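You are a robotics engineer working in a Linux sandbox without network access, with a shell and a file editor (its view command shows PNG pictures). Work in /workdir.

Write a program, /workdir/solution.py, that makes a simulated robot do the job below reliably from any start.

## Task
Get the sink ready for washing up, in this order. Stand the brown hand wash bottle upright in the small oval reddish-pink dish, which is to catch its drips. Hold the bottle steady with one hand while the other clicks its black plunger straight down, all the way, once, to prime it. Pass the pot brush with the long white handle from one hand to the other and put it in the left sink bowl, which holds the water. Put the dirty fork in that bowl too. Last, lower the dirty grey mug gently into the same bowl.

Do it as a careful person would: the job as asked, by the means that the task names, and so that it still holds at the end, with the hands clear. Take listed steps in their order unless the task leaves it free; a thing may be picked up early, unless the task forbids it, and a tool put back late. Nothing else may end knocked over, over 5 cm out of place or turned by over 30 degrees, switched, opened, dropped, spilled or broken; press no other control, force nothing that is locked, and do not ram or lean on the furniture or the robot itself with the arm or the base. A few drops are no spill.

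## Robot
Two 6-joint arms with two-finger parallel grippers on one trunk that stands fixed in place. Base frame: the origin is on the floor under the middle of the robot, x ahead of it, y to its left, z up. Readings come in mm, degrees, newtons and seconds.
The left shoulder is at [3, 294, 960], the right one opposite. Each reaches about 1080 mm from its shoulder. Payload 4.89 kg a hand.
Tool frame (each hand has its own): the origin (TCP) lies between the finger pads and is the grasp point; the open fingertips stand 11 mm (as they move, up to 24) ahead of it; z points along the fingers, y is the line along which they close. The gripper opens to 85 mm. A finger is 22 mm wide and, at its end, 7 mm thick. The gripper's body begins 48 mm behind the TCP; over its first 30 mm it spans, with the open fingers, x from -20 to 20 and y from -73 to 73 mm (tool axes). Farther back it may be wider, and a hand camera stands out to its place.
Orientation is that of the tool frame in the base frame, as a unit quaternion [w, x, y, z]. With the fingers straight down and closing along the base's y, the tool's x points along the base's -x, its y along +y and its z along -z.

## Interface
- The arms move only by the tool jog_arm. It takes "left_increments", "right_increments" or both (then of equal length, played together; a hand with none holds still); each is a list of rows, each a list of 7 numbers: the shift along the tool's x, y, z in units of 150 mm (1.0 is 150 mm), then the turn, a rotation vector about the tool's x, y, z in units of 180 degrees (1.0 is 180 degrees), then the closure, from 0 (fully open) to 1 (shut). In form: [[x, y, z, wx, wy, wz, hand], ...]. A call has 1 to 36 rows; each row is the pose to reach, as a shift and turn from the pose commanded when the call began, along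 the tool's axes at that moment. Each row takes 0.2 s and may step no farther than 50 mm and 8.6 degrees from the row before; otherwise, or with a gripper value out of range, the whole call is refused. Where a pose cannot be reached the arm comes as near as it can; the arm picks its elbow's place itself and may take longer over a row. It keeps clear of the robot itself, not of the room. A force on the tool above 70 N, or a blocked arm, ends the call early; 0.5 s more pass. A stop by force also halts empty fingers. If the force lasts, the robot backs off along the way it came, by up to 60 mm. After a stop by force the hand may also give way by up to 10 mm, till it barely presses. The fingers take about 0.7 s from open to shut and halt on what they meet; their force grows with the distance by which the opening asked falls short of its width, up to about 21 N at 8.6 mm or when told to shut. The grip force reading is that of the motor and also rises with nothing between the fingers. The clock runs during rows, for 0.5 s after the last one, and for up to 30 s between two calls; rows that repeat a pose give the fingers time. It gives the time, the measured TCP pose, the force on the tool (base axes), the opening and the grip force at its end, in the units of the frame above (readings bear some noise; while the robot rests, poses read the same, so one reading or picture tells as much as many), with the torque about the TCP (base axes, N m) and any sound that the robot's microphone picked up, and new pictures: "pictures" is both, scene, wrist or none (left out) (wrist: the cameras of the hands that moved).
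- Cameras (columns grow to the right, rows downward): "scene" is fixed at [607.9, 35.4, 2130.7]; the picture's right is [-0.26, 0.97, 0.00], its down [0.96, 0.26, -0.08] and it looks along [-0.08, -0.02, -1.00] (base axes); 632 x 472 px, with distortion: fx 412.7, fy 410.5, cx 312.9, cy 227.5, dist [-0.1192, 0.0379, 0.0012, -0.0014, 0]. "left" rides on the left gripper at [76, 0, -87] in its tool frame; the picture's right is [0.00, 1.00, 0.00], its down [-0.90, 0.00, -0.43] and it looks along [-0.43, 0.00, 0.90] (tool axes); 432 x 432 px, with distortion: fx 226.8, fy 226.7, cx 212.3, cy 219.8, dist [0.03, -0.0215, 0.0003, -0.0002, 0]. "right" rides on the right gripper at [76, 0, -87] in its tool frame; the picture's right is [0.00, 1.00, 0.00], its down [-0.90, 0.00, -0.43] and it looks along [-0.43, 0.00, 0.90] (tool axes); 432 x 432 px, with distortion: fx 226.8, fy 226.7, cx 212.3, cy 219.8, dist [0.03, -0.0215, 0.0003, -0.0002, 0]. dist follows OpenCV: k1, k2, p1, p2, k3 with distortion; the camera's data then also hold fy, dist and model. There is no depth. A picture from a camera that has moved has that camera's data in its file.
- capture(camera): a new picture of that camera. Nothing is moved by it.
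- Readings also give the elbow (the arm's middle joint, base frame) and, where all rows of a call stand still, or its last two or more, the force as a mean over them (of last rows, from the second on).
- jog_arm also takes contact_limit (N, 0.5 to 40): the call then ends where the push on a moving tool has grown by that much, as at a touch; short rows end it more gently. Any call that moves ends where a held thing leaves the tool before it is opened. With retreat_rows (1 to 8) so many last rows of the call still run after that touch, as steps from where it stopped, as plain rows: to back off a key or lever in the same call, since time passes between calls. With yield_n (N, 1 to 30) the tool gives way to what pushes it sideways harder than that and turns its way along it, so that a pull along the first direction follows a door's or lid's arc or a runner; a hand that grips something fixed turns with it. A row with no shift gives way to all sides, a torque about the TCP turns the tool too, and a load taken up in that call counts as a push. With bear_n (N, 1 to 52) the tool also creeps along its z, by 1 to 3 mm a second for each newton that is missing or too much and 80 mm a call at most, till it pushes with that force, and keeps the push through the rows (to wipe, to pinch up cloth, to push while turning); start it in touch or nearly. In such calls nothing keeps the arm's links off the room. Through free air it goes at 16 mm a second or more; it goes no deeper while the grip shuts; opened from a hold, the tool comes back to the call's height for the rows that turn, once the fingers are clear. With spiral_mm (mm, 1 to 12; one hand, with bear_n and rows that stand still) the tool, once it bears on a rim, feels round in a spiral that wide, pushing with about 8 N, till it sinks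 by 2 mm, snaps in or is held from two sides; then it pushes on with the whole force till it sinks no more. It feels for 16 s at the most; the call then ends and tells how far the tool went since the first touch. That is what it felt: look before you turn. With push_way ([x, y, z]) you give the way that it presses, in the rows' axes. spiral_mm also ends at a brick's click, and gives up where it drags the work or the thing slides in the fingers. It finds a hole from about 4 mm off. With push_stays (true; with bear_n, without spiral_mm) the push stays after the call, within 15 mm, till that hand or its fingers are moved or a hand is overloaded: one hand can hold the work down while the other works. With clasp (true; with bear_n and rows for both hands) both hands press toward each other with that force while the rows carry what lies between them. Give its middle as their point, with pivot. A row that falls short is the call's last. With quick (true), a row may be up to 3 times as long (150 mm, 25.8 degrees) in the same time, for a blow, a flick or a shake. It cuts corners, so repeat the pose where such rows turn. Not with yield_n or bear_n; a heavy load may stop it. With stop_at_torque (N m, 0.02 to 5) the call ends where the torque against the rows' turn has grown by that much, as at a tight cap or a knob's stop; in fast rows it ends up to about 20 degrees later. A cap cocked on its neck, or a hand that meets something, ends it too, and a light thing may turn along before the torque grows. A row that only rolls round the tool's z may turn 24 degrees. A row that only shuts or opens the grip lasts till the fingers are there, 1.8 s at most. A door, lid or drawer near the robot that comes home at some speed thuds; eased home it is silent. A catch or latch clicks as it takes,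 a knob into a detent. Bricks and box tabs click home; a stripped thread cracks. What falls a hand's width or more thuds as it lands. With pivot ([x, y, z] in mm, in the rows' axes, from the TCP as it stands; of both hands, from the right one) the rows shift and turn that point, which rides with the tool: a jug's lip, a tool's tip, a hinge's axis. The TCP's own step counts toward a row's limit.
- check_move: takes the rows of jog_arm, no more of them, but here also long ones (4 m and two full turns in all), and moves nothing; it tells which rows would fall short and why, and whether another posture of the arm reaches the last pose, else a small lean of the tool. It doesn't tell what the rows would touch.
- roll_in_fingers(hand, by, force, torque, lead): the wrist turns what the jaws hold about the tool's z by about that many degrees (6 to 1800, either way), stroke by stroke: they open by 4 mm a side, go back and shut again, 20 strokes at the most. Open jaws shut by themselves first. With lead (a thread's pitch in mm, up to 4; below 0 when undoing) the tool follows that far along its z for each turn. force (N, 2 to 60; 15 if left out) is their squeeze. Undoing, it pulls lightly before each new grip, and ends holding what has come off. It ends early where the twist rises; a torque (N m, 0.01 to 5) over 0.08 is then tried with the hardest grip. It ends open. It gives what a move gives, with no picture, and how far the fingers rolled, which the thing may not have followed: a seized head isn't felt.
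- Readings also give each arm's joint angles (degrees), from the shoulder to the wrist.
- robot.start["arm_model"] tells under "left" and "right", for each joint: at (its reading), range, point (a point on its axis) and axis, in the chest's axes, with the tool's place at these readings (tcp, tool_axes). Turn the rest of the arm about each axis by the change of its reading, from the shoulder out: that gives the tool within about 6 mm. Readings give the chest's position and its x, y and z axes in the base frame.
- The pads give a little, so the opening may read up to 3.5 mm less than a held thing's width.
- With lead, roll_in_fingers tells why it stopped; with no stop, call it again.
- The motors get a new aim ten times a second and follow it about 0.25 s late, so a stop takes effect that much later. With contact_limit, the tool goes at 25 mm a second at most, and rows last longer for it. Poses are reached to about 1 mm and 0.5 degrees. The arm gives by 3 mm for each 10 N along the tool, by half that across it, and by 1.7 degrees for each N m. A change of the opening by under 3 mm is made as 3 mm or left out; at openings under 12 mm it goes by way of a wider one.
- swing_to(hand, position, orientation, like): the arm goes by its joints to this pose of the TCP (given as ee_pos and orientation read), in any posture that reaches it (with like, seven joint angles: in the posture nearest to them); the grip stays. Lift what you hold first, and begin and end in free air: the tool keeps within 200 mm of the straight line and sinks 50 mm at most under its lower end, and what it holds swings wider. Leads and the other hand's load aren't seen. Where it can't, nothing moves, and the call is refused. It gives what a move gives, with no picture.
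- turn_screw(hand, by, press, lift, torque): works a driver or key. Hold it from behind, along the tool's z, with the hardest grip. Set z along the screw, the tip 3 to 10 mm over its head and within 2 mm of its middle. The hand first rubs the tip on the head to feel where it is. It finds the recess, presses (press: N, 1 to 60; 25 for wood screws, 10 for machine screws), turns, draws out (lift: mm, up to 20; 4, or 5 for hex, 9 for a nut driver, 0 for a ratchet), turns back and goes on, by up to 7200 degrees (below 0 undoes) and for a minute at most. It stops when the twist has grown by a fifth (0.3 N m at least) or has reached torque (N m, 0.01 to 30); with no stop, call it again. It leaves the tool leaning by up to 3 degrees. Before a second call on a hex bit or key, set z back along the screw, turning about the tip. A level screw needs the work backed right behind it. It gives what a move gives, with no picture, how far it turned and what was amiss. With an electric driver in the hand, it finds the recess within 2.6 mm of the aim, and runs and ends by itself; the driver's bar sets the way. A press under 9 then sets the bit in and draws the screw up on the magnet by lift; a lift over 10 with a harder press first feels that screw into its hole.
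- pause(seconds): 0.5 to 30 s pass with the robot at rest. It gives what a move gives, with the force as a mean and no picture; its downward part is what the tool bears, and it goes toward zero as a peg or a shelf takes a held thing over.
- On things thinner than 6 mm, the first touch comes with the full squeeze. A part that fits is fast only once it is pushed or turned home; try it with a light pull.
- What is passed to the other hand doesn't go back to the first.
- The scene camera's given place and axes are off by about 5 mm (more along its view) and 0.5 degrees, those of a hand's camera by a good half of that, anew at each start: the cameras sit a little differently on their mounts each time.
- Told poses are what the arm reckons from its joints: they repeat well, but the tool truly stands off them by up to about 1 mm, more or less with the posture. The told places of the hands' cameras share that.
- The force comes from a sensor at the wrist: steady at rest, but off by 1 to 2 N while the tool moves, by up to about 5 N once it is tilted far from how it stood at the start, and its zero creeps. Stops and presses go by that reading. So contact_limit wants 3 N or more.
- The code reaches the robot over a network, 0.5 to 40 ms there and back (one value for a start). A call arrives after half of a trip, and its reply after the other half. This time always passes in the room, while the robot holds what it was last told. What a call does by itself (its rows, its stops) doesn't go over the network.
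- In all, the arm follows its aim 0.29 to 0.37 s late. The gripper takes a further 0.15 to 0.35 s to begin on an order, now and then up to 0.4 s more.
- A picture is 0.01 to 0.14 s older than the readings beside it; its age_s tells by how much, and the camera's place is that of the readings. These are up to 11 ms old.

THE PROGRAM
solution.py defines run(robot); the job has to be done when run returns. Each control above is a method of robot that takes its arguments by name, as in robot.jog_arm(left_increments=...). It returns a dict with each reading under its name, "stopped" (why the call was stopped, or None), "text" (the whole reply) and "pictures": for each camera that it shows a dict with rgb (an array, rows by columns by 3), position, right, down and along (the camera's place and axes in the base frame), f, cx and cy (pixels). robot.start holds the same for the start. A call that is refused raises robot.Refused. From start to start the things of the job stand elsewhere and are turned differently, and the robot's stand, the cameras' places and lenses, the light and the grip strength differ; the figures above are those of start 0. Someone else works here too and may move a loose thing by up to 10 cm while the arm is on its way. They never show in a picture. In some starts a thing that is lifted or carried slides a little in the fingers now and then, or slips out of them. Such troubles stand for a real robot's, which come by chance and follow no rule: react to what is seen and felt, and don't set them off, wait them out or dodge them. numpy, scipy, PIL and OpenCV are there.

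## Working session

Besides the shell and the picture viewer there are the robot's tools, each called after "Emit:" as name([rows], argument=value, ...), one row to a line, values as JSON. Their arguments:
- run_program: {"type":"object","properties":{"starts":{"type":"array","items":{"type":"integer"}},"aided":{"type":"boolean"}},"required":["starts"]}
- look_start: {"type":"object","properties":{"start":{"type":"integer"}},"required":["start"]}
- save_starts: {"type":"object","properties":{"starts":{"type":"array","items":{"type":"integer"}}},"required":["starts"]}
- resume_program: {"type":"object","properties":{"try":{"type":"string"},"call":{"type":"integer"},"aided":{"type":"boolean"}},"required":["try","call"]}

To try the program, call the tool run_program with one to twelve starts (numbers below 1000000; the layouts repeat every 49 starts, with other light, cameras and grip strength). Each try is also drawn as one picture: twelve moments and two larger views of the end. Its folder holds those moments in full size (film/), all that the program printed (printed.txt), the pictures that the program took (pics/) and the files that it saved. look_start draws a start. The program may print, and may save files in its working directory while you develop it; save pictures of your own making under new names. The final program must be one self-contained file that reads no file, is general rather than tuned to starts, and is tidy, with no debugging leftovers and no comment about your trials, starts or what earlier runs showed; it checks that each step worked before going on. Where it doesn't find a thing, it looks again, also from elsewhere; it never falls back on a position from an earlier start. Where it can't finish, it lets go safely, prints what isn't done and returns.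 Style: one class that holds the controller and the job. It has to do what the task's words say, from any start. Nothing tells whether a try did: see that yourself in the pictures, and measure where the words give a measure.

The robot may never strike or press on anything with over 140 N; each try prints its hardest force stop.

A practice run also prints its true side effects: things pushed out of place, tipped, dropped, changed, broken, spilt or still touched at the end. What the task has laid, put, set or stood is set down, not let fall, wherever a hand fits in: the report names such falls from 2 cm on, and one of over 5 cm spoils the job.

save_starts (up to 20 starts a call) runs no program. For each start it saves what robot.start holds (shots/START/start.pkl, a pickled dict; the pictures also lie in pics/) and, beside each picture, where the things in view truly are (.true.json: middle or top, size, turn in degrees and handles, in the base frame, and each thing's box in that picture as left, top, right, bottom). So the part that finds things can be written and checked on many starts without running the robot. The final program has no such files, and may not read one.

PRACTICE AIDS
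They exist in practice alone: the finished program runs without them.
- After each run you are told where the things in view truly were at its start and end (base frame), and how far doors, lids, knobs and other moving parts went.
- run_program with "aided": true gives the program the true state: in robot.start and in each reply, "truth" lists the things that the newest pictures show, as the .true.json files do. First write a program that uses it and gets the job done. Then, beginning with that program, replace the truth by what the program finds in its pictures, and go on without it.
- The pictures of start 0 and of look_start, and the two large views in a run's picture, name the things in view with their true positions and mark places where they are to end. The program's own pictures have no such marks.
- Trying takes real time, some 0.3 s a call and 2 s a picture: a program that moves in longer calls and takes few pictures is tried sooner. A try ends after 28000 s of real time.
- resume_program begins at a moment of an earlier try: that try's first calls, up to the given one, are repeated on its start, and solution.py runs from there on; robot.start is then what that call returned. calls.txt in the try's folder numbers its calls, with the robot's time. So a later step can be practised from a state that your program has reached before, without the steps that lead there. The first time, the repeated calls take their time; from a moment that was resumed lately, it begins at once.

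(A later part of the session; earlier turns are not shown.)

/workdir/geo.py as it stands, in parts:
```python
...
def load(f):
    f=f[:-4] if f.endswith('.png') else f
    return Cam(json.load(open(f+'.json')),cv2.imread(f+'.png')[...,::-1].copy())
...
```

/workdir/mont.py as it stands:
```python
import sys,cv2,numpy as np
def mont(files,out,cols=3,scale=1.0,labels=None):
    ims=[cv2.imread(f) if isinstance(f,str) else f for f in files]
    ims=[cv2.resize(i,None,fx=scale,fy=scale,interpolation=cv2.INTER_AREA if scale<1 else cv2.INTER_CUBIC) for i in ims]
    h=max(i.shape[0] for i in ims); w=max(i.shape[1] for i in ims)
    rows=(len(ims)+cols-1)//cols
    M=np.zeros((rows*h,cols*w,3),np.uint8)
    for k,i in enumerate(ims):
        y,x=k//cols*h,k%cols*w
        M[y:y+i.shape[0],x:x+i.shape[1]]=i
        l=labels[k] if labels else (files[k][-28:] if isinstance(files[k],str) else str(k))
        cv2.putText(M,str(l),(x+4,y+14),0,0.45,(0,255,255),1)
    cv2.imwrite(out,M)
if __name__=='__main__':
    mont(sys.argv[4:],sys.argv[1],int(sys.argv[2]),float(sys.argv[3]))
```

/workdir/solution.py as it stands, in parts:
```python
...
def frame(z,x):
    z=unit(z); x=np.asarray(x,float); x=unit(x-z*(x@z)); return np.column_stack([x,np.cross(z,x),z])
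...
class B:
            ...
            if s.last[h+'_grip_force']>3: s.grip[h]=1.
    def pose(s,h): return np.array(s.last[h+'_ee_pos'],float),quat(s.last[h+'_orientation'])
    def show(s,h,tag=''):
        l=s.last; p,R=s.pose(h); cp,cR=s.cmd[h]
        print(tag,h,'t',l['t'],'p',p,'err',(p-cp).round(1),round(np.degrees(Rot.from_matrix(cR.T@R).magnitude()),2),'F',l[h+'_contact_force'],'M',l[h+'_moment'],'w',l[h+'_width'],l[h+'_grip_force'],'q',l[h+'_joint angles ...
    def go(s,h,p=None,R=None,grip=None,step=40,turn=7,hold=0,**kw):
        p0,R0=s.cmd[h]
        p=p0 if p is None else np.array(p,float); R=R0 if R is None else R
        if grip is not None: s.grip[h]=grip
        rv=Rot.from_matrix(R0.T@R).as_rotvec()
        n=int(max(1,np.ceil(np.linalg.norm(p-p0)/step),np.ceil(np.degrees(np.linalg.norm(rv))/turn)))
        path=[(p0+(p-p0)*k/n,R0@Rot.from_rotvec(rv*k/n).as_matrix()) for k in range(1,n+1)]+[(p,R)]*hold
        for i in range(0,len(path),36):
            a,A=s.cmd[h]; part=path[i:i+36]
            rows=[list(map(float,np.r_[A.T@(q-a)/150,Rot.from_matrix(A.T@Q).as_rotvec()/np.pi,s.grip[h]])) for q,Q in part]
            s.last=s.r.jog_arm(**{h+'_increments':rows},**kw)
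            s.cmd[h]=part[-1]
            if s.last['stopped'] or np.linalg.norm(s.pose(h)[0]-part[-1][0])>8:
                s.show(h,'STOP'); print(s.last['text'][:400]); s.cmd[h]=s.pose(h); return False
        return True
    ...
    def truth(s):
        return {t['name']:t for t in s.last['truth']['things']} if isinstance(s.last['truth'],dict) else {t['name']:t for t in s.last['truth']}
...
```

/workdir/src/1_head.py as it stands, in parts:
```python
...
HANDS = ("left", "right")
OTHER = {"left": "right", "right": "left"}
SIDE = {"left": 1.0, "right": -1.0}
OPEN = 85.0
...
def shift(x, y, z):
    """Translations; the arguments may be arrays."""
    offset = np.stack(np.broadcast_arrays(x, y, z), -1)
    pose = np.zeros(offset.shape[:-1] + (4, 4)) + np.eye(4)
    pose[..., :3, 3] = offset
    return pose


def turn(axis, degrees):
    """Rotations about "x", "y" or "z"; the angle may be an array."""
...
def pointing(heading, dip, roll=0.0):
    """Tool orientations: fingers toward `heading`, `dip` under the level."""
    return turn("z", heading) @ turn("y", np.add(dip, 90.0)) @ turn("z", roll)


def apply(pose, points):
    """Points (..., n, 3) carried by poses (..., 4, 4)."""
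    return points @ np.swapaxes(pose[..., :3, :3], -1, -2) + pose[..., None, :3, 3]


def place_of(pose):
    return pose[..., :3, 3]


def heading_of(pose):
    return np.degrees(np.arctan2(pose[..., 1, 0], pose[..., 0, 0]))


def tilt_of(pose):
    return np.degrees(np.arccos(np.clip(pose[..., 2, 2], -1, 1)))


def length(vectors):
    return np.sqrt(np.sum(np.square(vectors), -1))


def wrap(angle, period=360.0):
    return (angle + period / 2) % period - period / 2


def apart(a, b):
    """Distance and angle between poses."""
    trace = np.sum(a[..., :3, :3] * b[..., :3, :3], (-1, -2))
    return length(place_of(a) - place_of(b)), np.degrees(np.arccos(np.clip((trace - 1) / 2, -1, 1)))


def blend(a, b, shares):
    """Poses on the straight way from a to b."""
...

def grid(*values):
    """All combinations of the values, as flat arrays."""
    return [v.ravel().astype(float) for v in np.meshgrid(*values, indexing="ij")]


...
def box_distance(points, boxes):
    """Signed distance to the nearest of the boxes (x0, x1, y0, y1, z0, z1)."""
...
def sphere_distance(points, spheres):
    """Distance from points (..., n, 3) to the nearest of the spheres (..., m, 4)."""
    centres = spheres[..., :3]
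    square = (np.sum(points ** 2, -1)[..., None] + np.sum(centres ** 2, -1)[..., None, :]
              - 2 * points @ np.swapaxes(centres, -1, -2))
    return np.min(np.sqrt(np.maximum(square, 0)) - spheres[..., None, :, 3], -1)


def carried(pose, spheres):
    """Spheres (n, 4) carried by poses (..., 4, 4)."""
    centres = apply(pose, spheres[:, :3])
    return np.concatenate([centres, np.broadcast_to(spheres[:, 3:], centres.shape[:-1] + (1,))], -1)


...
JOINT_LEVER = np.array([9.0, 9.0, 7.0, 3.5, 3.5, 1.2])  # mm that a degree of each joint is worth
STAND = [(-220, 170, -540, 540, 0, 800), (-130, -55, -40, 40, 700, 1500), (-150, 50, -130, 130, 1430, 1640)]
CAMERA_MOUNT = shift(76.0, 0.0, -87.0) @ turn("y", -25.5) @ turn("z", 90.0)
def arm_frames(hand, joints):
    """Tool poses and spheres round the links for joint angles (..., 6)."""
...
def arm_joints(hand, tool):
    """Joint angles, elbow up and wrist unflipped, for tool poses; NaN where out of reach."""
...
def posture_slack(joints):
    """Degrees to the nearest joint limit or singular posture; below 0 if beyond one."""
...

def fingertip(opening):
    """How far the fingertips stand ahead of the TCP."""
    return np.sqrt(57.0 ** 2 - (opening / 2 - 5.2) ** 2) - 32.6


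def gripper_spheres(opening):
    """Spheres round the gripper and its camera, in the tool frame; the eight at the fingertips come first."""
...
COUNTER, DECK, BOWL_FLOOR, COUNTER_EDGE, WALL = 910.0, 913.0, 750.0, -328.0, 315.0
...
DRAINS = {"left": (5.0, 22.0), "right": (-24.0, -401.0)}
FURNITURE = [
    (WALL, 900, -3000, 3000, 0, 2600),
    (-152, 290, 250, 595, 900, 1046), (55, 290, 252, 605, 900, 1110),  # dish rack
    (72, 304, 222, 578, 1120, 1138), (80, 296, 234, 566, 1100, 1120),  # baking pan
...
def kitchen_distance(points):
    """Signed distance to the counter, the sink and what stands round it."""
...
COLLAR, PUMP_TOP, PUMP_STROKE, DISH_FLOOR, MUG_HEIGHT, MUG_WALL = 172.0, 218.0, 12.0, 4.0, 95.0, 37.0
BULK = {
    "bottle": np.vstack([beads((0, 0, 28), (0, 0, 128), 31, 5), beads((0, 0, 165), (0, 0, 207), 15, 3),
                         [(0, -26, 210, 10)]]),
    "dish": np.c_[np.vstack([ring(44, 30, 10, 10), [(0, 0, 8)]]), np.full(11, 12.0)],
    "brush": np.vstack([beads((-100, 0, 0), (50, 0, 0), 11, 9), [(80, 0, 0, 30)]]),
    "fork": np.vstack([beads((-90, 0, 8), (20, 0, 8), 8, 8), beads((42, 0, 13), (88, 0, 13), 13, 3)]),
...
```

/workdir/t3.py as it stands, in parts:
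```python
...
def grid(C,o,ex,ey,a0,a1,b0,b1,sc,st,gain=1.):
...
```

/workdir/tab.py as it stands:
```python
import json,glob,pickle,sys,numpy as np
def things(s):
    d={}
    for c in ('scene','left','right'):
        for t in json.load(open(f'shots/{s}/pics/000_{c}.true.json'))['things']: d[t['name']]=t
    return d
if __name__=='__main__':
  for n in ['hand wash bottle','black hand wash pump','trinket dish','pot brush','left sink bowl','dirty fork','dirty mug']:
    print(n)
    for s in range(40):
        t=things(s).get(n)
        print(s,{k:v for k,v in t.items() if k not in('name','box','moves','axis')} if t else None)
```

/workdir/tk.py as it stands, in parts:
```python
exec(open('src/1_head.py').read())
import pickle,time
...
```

View /workdir/v/a.png

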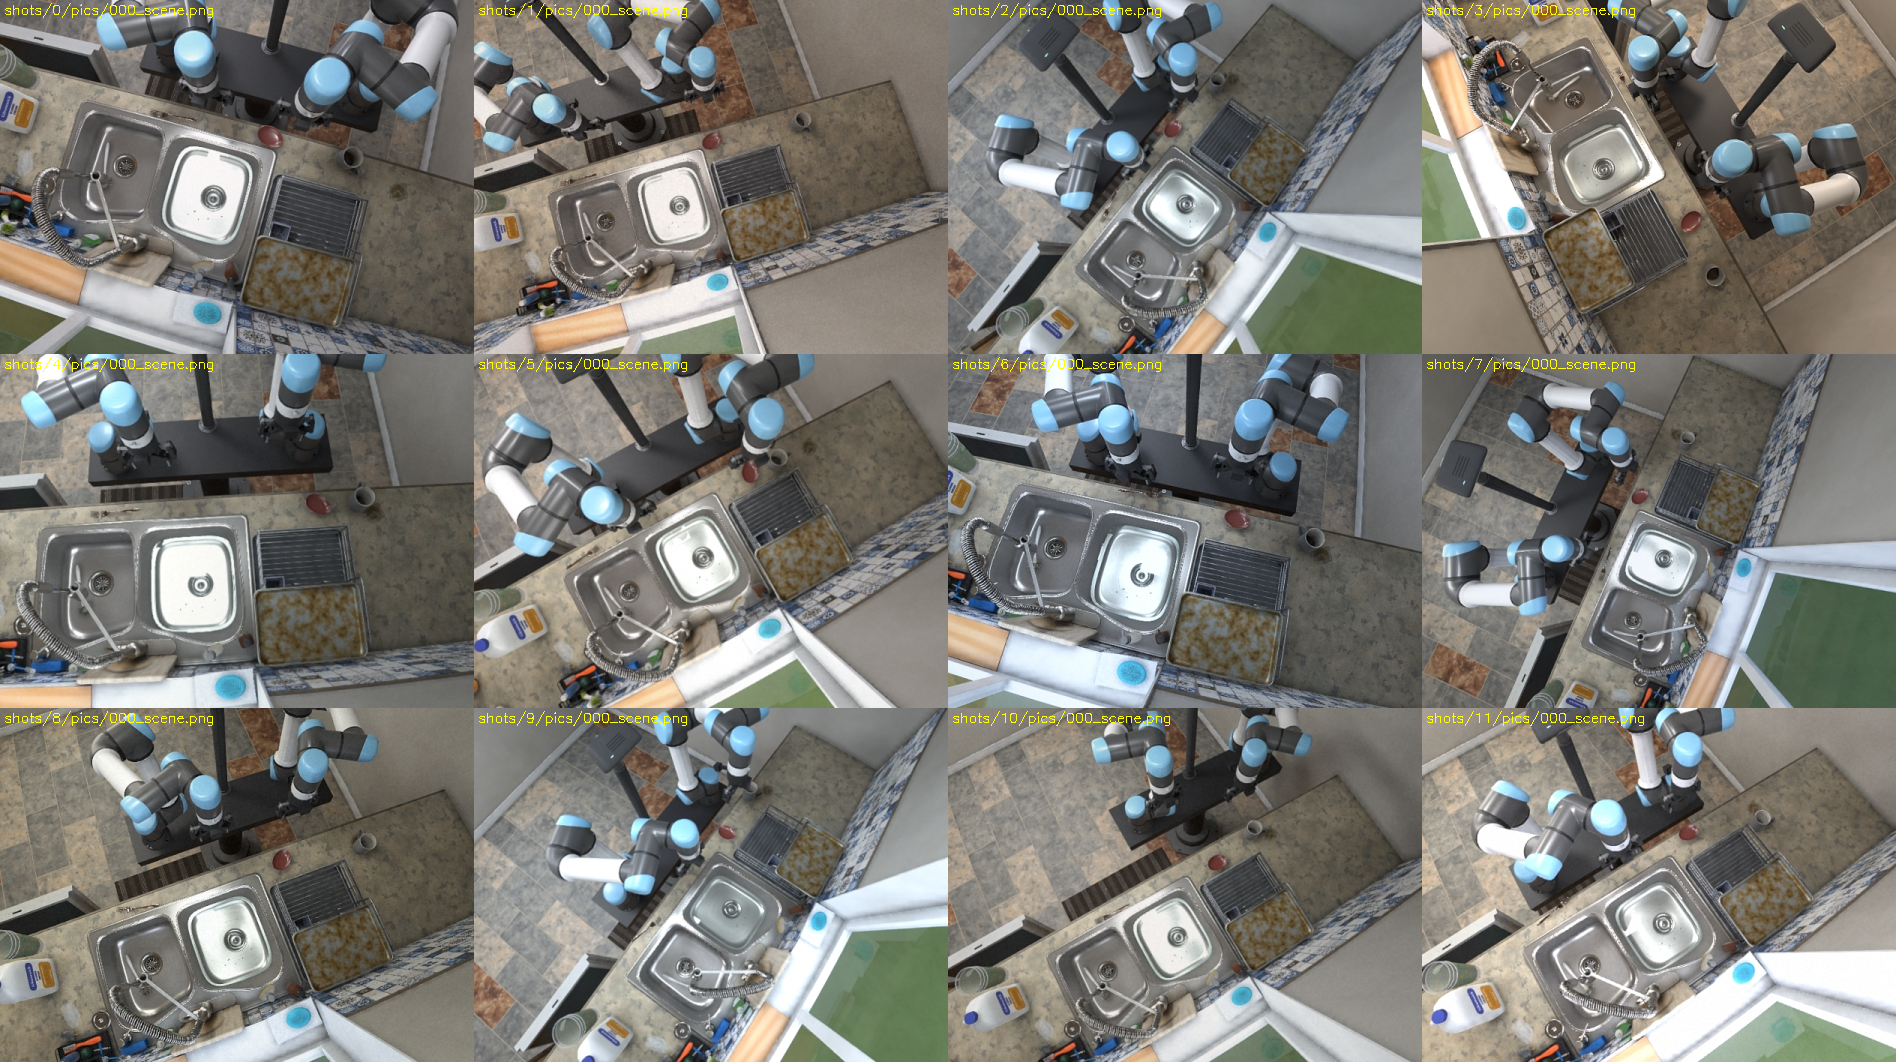

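View /workdir/v/b.png

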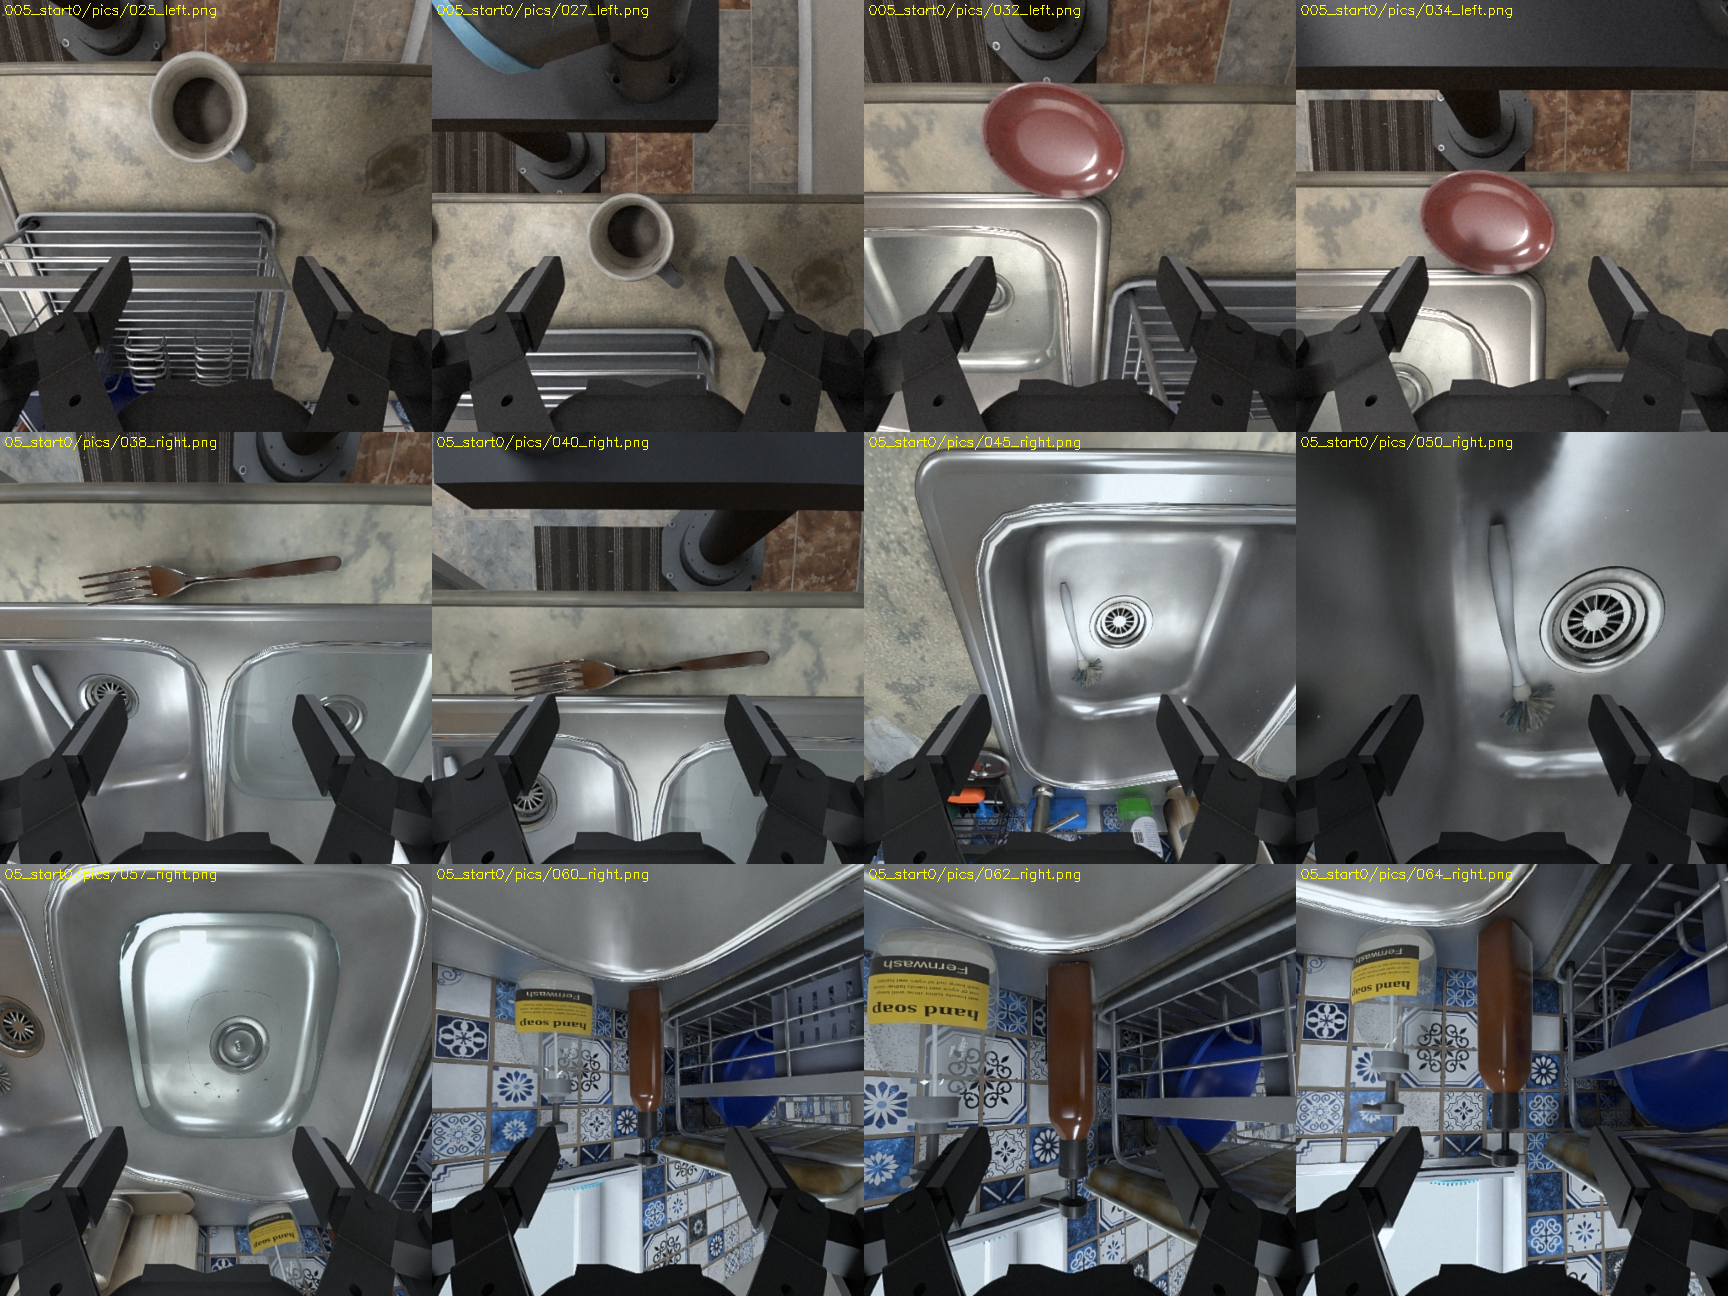

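```bash
cd /workdir && cat > t6.py <<'E'
from t3 import *
P='runs/005_start0/pics/'
a=[grid(load(P+n+'_left'),[369,418,z],[.707,.707,0],[-.707,.707,0],-60,90,-60,60,3,10,.7) for n,z in (('025',1005),('027',1005),('025',985))]
b=[grid(load(P+n+'_left'),[349,94,z],[-.292,-.956,0],[.956,-.292,0],-75,75,-60,60,3,10,.7) for n,z in (('032',928),('034',928),('034',914))]
c=grid(load('shots/1/pics/000_scene'),[738,205,910],[0,1,0],[-1,0,0],-1200,1800,-500,900,.45,200,.8)
M=np.zeros((720+c.shape[0],1350,3),np.uint8); M[:360]=np.hstack(a); M[360:720]=np.hstack(b); M[720:]=c
cv2.imwrite('v/a.png',M)
E
python3 t6.py
```

```text
(no output)
```

View /workdir/v/a.png

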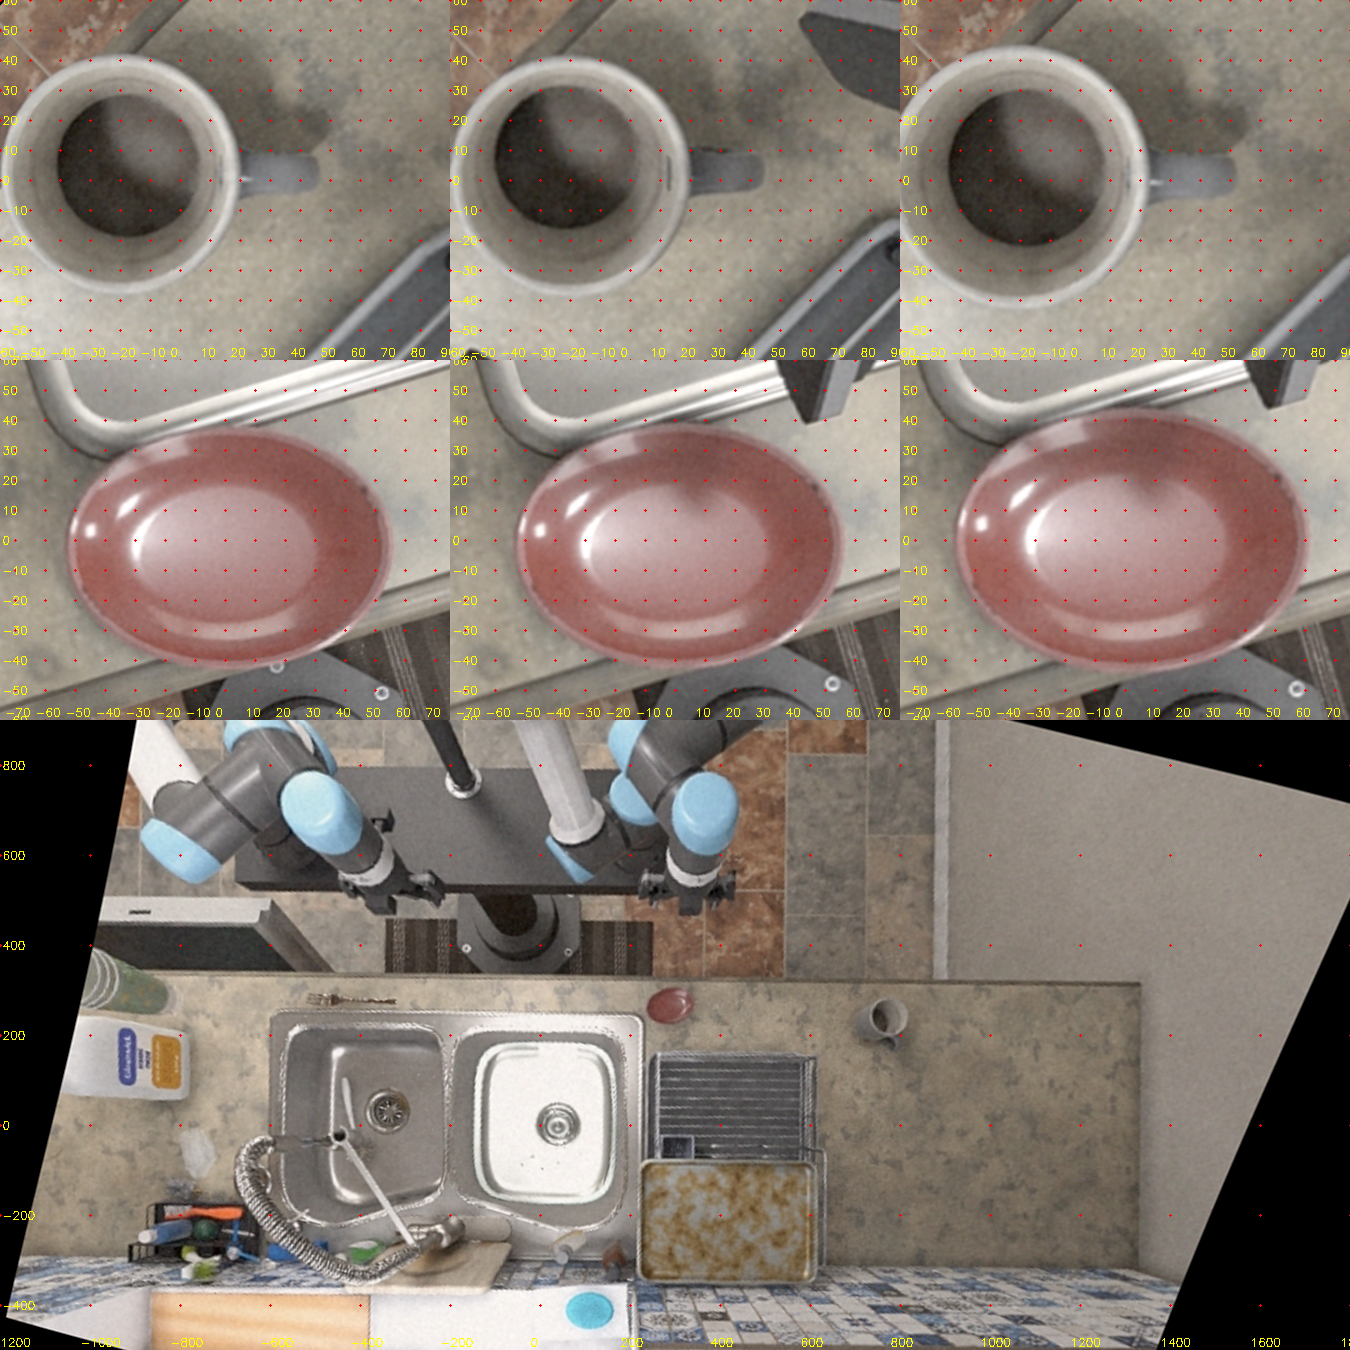

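```bash
cd /workdir && python3 - <<'E'
s=open('src/1_head.py').read()
s=s.replace("""    (WALL, 900, -3000, 3000, 0, 2600),
""","""    (WALL, 900, -3000, 3000, 0, 2600), (-2000, 900, 1330, 3000, 0, 2600),  # walls
    (-500, -320, -1250, -560, 0, 880),                                 # dishwasher door
""")
s=s.replace("""def fingertip(opening):""",'''def without_twist(start, goal):
    """How far `goal` is turned about the vertical from `start`, and `goal` turned back by that."""
    change = goal[:3, :3] @ start[:3, :3].T
    twist = np.degrees(np.arctan2(change[1, 0] - change[0, 1], change[0, 0] + change[1, 1]))
    return twist, turn("z", -twist) @ goal


def fingertip(opening):''') if False else s
s=s.replace("""def grid(*values):""",'''def paced(poses, pace):
    """A fine chain of poses thinned to rows of at most `pace` mm that start and end softly."""
    distance, angle = apart(poses[:-1], poses[1:])
    done = np.r_[0, np.cumsum(np.maximum(distance / pace, angle / min(7.0, 2 + pace / 6)))]
    count = int(np.ceil(done[-1])) + (2 if pace > 15 else 1)
    speed = np.minimum(np.minimum(np.arange(count) + 1, count - np.arange(count)) / 3, 1) if pace > 15 else np.ones(count)
    marks = np.interp(np.cumsum(speed) / speed.sum() * done[-1], done, np.arange(len(poses)))
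    below = np.minimum(marks.astype(int), len(poses) - 2)
    return np.concatenate([blend(poses[i], poses[i + 1], [mark - i]) for i, mark in zip(below, marks)])


def connect(start, goal, clear, draw):
    """Corners of a clear way between two states, by random trees grown from both ends, or None."""
    def advance(a, b):
        states = np.linspace(a, b, int(length(b - a) / 14) + 2)[1:]
        blocked = np.flatnonzero(~clear(states))
        return (b, True) if not len(blocked) else (states[blocked[0] - 2] if blocked[0] > 2 else None, False)

    def grow(tree, target):
        branch = min(tree, key=lambda chain: length(chain[-1] - target))
        state, arrived = advance(branch[-1], target)
        if state is not None:
            tree.append(branch + [state])
        return state, arrived

    if advance(start, goal)[1]:
        return [start, goal]
    trees = [[start]], [[goal]]
    for count in range(400):
        state, _ = grow(trees[count % 2], draw(count))
        if state is not None and grow(trees[1 - count % 2], state)[1]:
            break
    else:
        return None
    way = trees[0][-1] + trees[1][-1][-2::-1]
    for share in (0.5, 0.3, 0.7, 0.5, 0.25, 0.5):
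        dense = [p for a, b in zip(way, way[1:]) for p in (a, a + share * (b - a))] + [goal]
        way, i = [start], 0
        while i < len(dense) - 1:
            i = next(j for j in range(len(dense) - 1, i, -1) if j == i + 1 or advance(dense[i], dense[j])[1])
            way.append(dense[i])
    return way


def grid(*values):''')
open('src/1_head.py','w').write(s)
E
cat > src/2_vision.py <<'E'
E
cat > src/3_job.py <<'E'


# ------------------------------------------------------------------ the job

TRIES = 4
STANDOFF = 85.0
GRIP_OPENING = {"bottle": 44.0, "brush": 40.0, "fork": 36.0, "mug": 32.0}
HELD_WIDTH = {"bottle": (19.0, 30.0), "brush": (4.0, 24.0), "fork": (1.5, 16.0), "mug": (1.0, 9.0)}
MIDDLE = {"bottle": (0, 0, 130), "dish": (0, 0, 10), "brush": (0, 0, 0), "fork": (0, 0, 8), "mug": (0, 0, 60)}
TAIL, WAIST = -72.0, -2.0  # where the two hands hold the brush's handle


def grips(name):
    """Tool poses in the frame of a thing that take hold of it, and how awkward each is."""
    if name == "bottle":
        heading, dip, roll = grid(np.arange(0, 360, 7.5), (4, 12, 20), (0, 180))
        return shift(0, 0, COLLAR - 1) @ pointing(heading, dip, roll) @ shift(0, 0, -8), roll / 360
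    if name == "mug":
        round_rim, lean, side = grid(np.arange(60, 301, 15), (-20, 0, 20), (-90, 90))
        return (turn("z", round_rim) @ shift(MUG_WALL, 0, MUG_HEIGHT - 3) @ pointing(side, 90 + lean),
                np.abs(lean) / 15)
    if name == "fork":
        lean, side = grid((-24, -12, 0, 12, 24), (0, 180))
        return shift(-22, 0, 1.5) @ pointing(side, 90 + lean) @ shift(0, 0, -24.3), np.abs(lean) / 8
    return handle_grips(TAIL, (-20, -10, 0, 10, 20), (-30, -15, 0, 15))


def handle_grips(along, rolls, leans):
    """Grips from above on the brush's handle, rolled round it and leaning along it."""
    roll, lean, side = grid(rolls, leans, (0, 180))
    poses = shift(along, 0, 0) @ turn("x", roll) @ turn("y", lean) @ pointing(side, 90) @ shift(0, 0, -12)
    return poses, np.abs(roll) / 30 + np.abs(lean) / 40


class SinkJob:
    """The controller of both arms and the steps of the job."""

    def __init__(self, robot):
        self.robot = robot
        self.reading = robot.start
        self.random = np.random.default_rng(0)
        self.opening = dict.fromkeys(HANDS, OPEN)  # as last asked for
        self.load = dict.fromkeys(HANDS)           # name of the held thing and its pose in the tool frame
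        self.things = {}                           # poses of the things that lie or stand somewhere
        self.sink = np.eye(4)
        self.rest = {}

    # ---- readings

    def pose(self, hand):
        pose = shift(*self.reading[hand + "_ee_pos"])
        pose[:3, :3] = Rotation.from_quat(np.roll(self.reading[hand + "_orientation"], -1)).as_matrix()
        return pose

    def joints(self, hand):
        return np.delete(self.reading[hand + "_joint angles"], 2)

    def width(self, hand):
        return self.reading[hand + "_width"]

    def force(self, hand):
        return np.array(self.reading[hand + "_contact_force"], float)

    def in_sink_frame(self, points):
        return apply(np.linalg.inv(self.sink), points)

    # ---- clearance and the choice of poses

    def riders(self, opening, load):
        """Spheres round a gripper and what it holds, in the tool frame."""
        spheres = gripper_spheres(opening)
        return np.vstack([spheres, carried(load[1], BULK[load[0]])]) if load else spheres

    def bulk(self, hand, tool=None, opening=None):
        """Spheres round an arm, where it stands or with the tool at the given pose."""
        tool, links = arm_frames(hand, self.joints(hand) if tool is None else arm_joints(hand, tool))
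        riders = self.riders(self.width(hand), self.load[hand]) if opening is None else gripper_spheres(opening)
        return np.concatenate([links, carried(tool, riders)], -2)

    def gaps(self, hand, joints, opening, load=None, spare=(), partner=None):
        """Room round each sphere of an arm, its gripper and its load; things named in `spare` do not count."""
        tool, links = arm_frames(hand, joints)
        body = np.concatenate([links[..., 3:, :], carried(tool, self.riders(opening, load))], -2)
        points = body[..., :3]
        others = [carried(pose, BULK[name]) for name, pose in self.things.items() if name not in spare]
        room = np.minimum(kitchen_distance(self.in_sink_frame(points)), box_distance(points, STAND))
        room = np.minimum(room, sphere_distance(points, self.bulk(OTHER[hand]) if partner is None else partner))
        if others:
            room = np.minimum(room, sphere_distance(points, np.vstack(others)))
        room[..., 18:] = np.minimum(room[..., 18:], sphere_distance(points[..., 18:, :], links[..., :15, :]) + 10)
        return room - body[..., 3]

    def strain(self, hand, tools, opening, load=None, spare=(), partner=None, resting=False):
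        """A cost for tool poses that grows near obstacles and joint limits; infinite where they cannot be taken."""
        joints = arm_joints(hand, tools)
        slack = posture_slack(joints)
        cost = np.full(slack.shape, np.inf)
        able = slack > 1
        if able.any():
            if partner is not None and partner.ndim > 2:
                partner = partner[able]
            gaps = self.gaps(hand, joints[able], opening, load, spare, partner)
            if resting:
                gaps[:, -len(BULK[load[0]]):] += 12
            crowding = np.exp(-np.maximum(gaps, -20) / 12)
            total = 8 * crowding[:, :21].max(1) + 3 * np.sqrt(np.sum(crowding[:, 21:] ** 2, 1))
            cost[able] = np.where(gaps.min(1) > -2.5, total + 4 * np.exp(-slack[able] / 8), np.inf)
        return cost

    def rest_bulk(self, hand):
        return self.bulk(hand, self.rest[hand], OPEN)

    def effort(self, hand, tools):
        """A small cost for the way to these poses."""
        return np.nan_to_num(length((arm_joints(hand, tools) - self.joints(hand)) * JOINT_LEVER)) / 1500

    # ---- motion

    def play(self, hand, poses, **options):
        """Run the tool through the poses, one a row. Tells whether nothing stopped it."""
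        base = self.pose(hand)
        for part in np.array_split(poses, (len(poses) + 35) // 36):
            steps = np.linalg.inv(base) @ part
            rows = np.c_[place_of(steps) / 150, Rotation.from_matrix(steps[:, :3, :3]).as_rotvec() / np.pi,
                         np.full(len(part), 1 - self.opening[hand] / OPEN)]
            self.reading = self.robot.jog_arm(**{hand + "_increments": rows.tolist()}, **options)
            if self.reading["stopped"] or apart(self.pose(hand), part[-1])[0] > 25:
                return False
            base = part[-1]
        return True

    def line(self, hand, goal, pace=20.0, **options):
        """Go straight to a pose."""
        return self.play(hand, paced(blend(self.pose(hand), goal, [0, 1]), pace), **options)

    def feel(self, hand, goal, limit=4.0, pace=4.0):
        """Go slowly toward a pose and stop at a touch. Tells whether it got there untouched."""
        return self.line(hand, goal, pace, contact_limit=limit)

    def set_fingers(self, hand, opening):
        if opening != self.opening[hand]:
            self.opening[hand] = opening
            self.play(hand, self.pose(hand)[None].repeat(2, 0))

    def route(self, hand, goal, margin):
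        """A fine chain of tool poses on a clear way to the goal, or None.

        An empty hand is led by its joints. A loaded one is led through space, so that it turns about the
        vertical and its load stays over the counter.
        """
        start, load = self.pose(hand), self.load[hand]
        if load:
            change = goal[:3, :3] @ start[:3, :3].T
            twist = np.degrees(np.arctan2(change[1, 0] - change[0, 1], change[0, 0] + change[1, 1]))
            tilted = turn("z", -twist) @ goal
            wound = np.sum((arm_joints(hand, goal) - self.joints(hand))[[0, 5]]) * -SIDE[hand]
            twist += 360 * np.round((wound - twist) / 360) * (abs(start[2, 2]) > 0.8)
            scale = np.array([1, 1, 1, 3.5, 3.5 * apart(start, tilted)[1] + 1])
            ends = np.array([np.r_[place_of(start), 0, 0], np.r_[place_of(goal), twist, 1]]) * scale
            spread = np.array([110, 110, 110, 130, 0])

            def posture(states):
                x, y, z, yaw, share = (states / scale).T
                tools = turn("z", yaw) @ blend(start, tilted, share)
                tools[:, :3, 3] = np.c_[x, y, z]
                return arm_joints(hand, tools)
        else:
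            ends = np.array([arm_joints(hand, start), arm_joints(hand, goal)]) * JOINT_LEVER
            spread = np.array([170, 170, 170, 120, 90, 40])

            def posture(states):
                return states / JOINT_LEVER

        def room(joints):
            gaps = self.gaps(hand, np.nan_to_num(joints), self.width(hand), load)
            inland = np.full(len(joints), 999.0)
            if load:
                middle = apply(arm_frames(hand, np.nan_to_num(joints))[0] @ load[1], np.array([MIDDLE[load[0]]]))
                inland = self.in_sink_frame(middle)[:, 0, 0] - COUNTER_EDGE - 30
            return np.c_[gaps, inland, 5 * posture_slack(joints)]

        at_ends = room(posture(ends)) - 1

        def clear(states):
            near_ends = at_ends + 0.15 * np.maximum(length(states[:, None] - ends) - 10, 0)[..., None]
            return np.all(room(posture(states)) >= np.minimum(margin, near_ends.min(1)), 1)

        def draw(count):
            between = ends[0] + self.random.uniform(-0.1, 1.1) * (ends[1] - ends[0])
            return between + self.random.normal(0, spread) * min(0.6 + count / 60, 2.5)

        way = connect(ends[0], ends[1], clear, draw)
        if way is None:
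            return None
        states = np.vstack([np.linspace(a, b, int(length(b - a) / 6) + 2)[1:] for a, b in zip(way, way[1:])])
        return np.concatenate([[start], arm_frames(hand, posture(states))[0]])

    def travel(self, hand, goal):
        """Go to a pose round all obstacles. Tells whether it got there, with its load if it has one."""
        for margin in (30, 20, 12):
            distance, angle = apart(self.pose(hand), goal)
            if distance < 12 and angle < 3:
                return True
            way = self.route(hand, goal, margin)
            if way is not None:
                self.play(hand, np.concatenate([paced(way, 28 if self.load[hand] else 44), [goal]]))
            if self.load[hand] and not self.holds(hand):
                return False
        distance, angle = apart(self.pose(hand), goal)
        return distance < 12 and angle < 3

    def park(self, hand):
        if not self.travel(hand, self.rest[hand]):
            raise RuntimeError(f"the {hand} arm found no way back to its side")

    def back_off(self, hand, distance=STANDOFF):
        """Draw the hand back along its fingers."""
        self.line(hand, self.pose(hand) @ shift(0, 0, -distance), 12)

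    def holds(self, hand):
        """Whether the fingers are still shut on their load; if not, the load is struck off."""
        name, in_tool = self.load[hand]
        low, high = HELD_WIDTH[name]
        if not low <= self.width(hand) <= high:
            self.things[name], self.load[hand] = self.pose(hand) @ in_tool, None
        return self.load[hand] is not None

    # ---- looking

    def survey(self):
        raise NotImplementedError

    def spot(self, name, hand):
        raise NotImplementedError

    def look_at(self, hand, point, distance, dips=(90, 75, 60), headings=np.arange(0, 360, 30)):
        """Bring a hand's camera to face a point. Tells whether that could be done."""
        heading, dip, roll, scale = grid(headings, dips, (0, 180), (1.0, 1.25))
        camera = shift(*point) @ pointing(heading, dip, roll) @ shift(0, 0, -distance * scale) @ turn("z", 90)
        tools = camera @ turn("x", -12) @ np.linalg.inv(CAMERA_MOUNT)
        cost = self.strain(hand, tools, self.width(hand)) + self.effort(hand, tools) + 2 * scale
        cost += np.abs(dip - dips[0]) / 30
        return any(self.travel(hand, tools[i]) for i in np.argsort(cost)[:3] if np.isfinite(cost[i]))

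    def find(self, name):
        raise NotImplementedError

    # ---- taking hold and setting down

    def berths(self, name):
        """Poses in which a thing may be set down, and how poor each is."""
        if name == "bottle":
            twist = np.arange(0, 360, 7.5)
            return (self.things["dish"] @ shift(0, 0, DISH_FLOOR) @ turn("z", twist),
                    (np.abs(wrap(twist, 180)) / 25) ** 1.5)
        x, y, yaw = grid(np.arange(-110, 111, 27.5), np.arange(-110, 111, 27.5), np.arange(0, 360, 30))
        poses = shift(x, y, BOWL_FLOOR + (14 if name == "brush" else 0)) @ turn("z", yaw)
        body = carried(poses, BULK[name])
        inside = np.min(np.minimum(130 - np.abs(body[..., 0]), 145 - np.abs(body[..., 1])) - body[..., 3], 1)
        off_drain = np.min(length(body[..., :2] - DRAINS["left"]) - body[..., 3], 1) - 52
        cost = 3 * np.exp(-inside / 10) + 3 * np.exp(-off_drain / 10)
        best = np.argsort(cost)[:90]
        return self.sink @ poses[best], cost[best]

    def berth_costs(self, hand, load):
        """Tool poses that set the load down, and their cost."""
        name, in_tool = load
        poses, cost = self.berths(name)
        tools = poses @ np.linalg.inv(in_tool)
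        spare, partner = (name, "dish"), self.rest_bulk(OTHER[hand])
        cost = cost + self.strain(hand, tools, GRIP_OPENING[name], load, spare, partner, resting=True)
        for clear in (shift(0, 0, 45) @ tools, tools @ shift(0, 0, -STANDOFF)):
            able = np.isfinite(cost)
            cost[able] += self.strain(hand, clear[able], GRIP_OPENING[name], None, spare, partner) / 2
        return tools, cost

    def grip_costs(self, hand, name):
        """The grips on a thing where it lies, in its own frame, and their cost."""
        holds, cost = grips(name)
        tools, partner = self.things[name] @ holds, self.rest_bulk(OTHER[hand])
        cost = cost + self.effort(hand, tools)
        for back, weight in ((0, 1.0), (STANDOFF / 2, 0.5), (STANDOFF, 0.5)):
            cost += weight * self.strain(hand, tools @ shift(0, 0, -back), GRIP_OPENING[name], None,
                                         (name, "dish" if name == "bottle" else name), partner)
        return holds, cost

    def best_grip(self, name, hands, onward):
        """The hand and grip that suit both the thing's place and the `onward` cost of what follows."""
        choices = []
        for hand in hands:
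            holds, cost = self.grip_costs(hand, name)
            choices += [(cost[i] + onward(hand, holds[i]), hand, holds[i]) for i in np.argsort(cost)[:14]
                        if np.isfinite(cost[i])]
        cost, hand, hold = min(choices, key=lambda choice: choice[0], default=(np.inf, None, None))
        return (hand, hold) if np.isfinite(cost) else (None, None)

    def grasp(self, name, hands, onward):
        """Shut a hand on a thing. Gives that hand, or None if it did not work."""
        hand = hold = None
        for _ in range(2 * TRIES):
            planned = self.things[name]
            if hand is None:
                hand, hold = self.best_grip(name, hands, onward)
                if hand is None:
                    raise RuntimeError(f"no hand can get at the {name}")
            self.park(OTHER[hand])
            self.set_fingers(hand, GRIP_OPENING[name])
            if not self.travel(hand, planned @ hold @ shift(0, 0, -STANDOFF)):
                return None
            for back in (STANDOFF * 0.45, 0.0):
                if not self.spot(name, hand):
                    return None
                distance, angle = apart(planned, self.things[name])
                if distance > 12 or angle > 12:
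                    break
                arrived = self.feel(hand, self.things[name] @ hold @ shift(0, 0, -back), limit=6)
            else:
                return hand if self.shut_on(hand, name, hold, arrived) else None
            if back == 0:
                self.back_off(hand, STANDOFF * 0.55)
            hand = None
        return None

    def shut_on(self, hand, name, hold, arrived):
        """Shut the fingers at the end of an approach, or draw back if the thing is not between them."""
        if apart(self.pose(hand), self.things[name] @ hold)[0] < 7:
            if not arrived:
                self.back_off(hand, 1.5)
            self.set_fingers(hand, 0.0)
            self.load[hand] = name, np.linalg.inv(self.pose(hand)) @ self.things.pop(name)
            if self.holds(hand):
                return True
            self.set_fingers(hand, GRIP_OPENING[name])
        self.back_off(hand)
        return False

    def fetch(self, name, hands=HANDS, onward=None):
        """Find a thing and lift it. Gives the hand that has it, or None."""
        def to_berth(hand, hold):
            return self.berth_costs(hand, (name, np.linalg.inv(hold)))[1].min()

        self.find(name)
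        hand = self.grasp(name, hands, onward or to_berth)
        if hand:
            self.line(hand, shift(0, 0, 14) @ self.pose(hand), 5)
            if self.holds(hand):
                self.back_off(hand, 50)
            if self.load[hand] and self.holds(hand):
                return hand
        return None

    def set_down(self, hand):
        """Carry the load to its berth, lower it till it rests, and let go. Tells whether it did."""
        name = self.load[hand][0]
        tools, cost = self.berth_costs(hand, self.load[hand])
        if not np.isfinite(cost.min()):
            raise RuntimeError(f"there is no place within reach for the {name}")
        goal = tools[np.argmin(cost + self.effort(hand, tools))]
        if not self.travel(hand, shift(0, 0, 45) @ goal):
            return False
        self.line(hand, shift(0, 0, 35) @ goal, 5)
        for _ in range(3):
            self.feel(hand, shift(0, 0, -12) @ goal, pace=3)
            if not self.holds(hand):
                return False
            if place_of(self.pose(hand))[2] < place_of(goal)[2] + 6:
                break
        self.release(hand)
        return True

    def release(self, hand):
        name, in_tool = self.load[hand]
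        self.things[name], self.load[hand] = self.pose(hand) @ in_tool, None
        self.set_fingers(hand, GRIP_OPENING[name])
        self.back_off(hand)

    # ---- the steps

    def stand_bottle(self):
        self.find("dish")
        hand = self.fetch("bottle")
        if not hand or not self.set_down(hand) or not self.spot("bottle", hand):
            return False
        return length(place_of(self.things["bottle"] - self.things["dish"])[:2]) < 15

    def presses(self, holder, hold):
        """Tool poses of the other hand with its shut fingertips on the plunger, and their cost."""
        bottle = self.things["bottle"]
        heading, dip = grid(np.arange(0, 360, 15), (90, 80, 70))
        tools = shift(*place_of(bottle @ shift(0, 0, PUMP_TOP))) @ pointing(heading, dip) @ shift(0, 0, -fingertip(0))
        partner = self.bulk(holder, bottle @ hold, 26.0)
        cost = (90 - dip) / 5 + sum(self.strain(OTHER[holder], shift(0, 0, rise) @ tools, 0.0, None, ("bottle",), partner)
                                    for rise in (-PUMP_STROKE, 50))
        return tools, cost

    def prime_pump(self):
        holder = self.grasp("bottle", HANDS, lambda hand, hold: self.presses(hand, hold)[1].min())
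        if not holder:
            self.find("bottle")
            return False
        presser, hold = OTHER[holder], np.linalg.inv(self.load[holder][1])
        self.things["bottle"] = self.pose(holder) @ self.load[holder][1]
        tools, cost = self.presses(holder, hold)
        del self.things["bottle"]
        touch = tools[np.argmin(cost + self.effort(presser, tools))]
        self.set_fingers(presser, 0.0)
        pressed = False
        if self.travel(presser, shift(0, 0, 50) @ touch):
            self.line(presser, shift(0, 0, 12) @ touch, 8)
            self.feel(presser, shift(0, 0, -PUMP_STROKE - 16) @ touch, limit=30, pace=3)
            pressed = place_of(touch - self.pose(presser))[2] > PUMP_STROKE - 3
            self.line(presser, shift(0, 0, 50) @ touch, 8)
        self.park(presser)
        self.release(holder)
        return pressed

    def hand_overs(self, giver, in_tool):
        """The best way to pass the brush on: its cost, the brush's pose and the taker's grip."""
        taker = OTHER[giver]
        middle = np.clip(self.in_sink_frame(np.zeros((1, 3)))[0, 1], -60, 400)
        x, y, z, yaw = grid((-190, -110), middle + np.array([-90, 0, 90]), (1000, 1110), np.arange(0, 360, 30))
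        brushes = self.sink @ shift(x, y, z) @ turn("z", yaw)
        tools = brushes @ np.linalg.inv(in_tool)
        first = self.strain(giver, tools, 15.0, ("brush", in_tool), ("brush",), self.rest_bulk(taker)) + (z - 1000) / 100
        holds, awkward = handle_grips(WAIST, (-40, -20, 0, 20, 40), (0, 15, 30))
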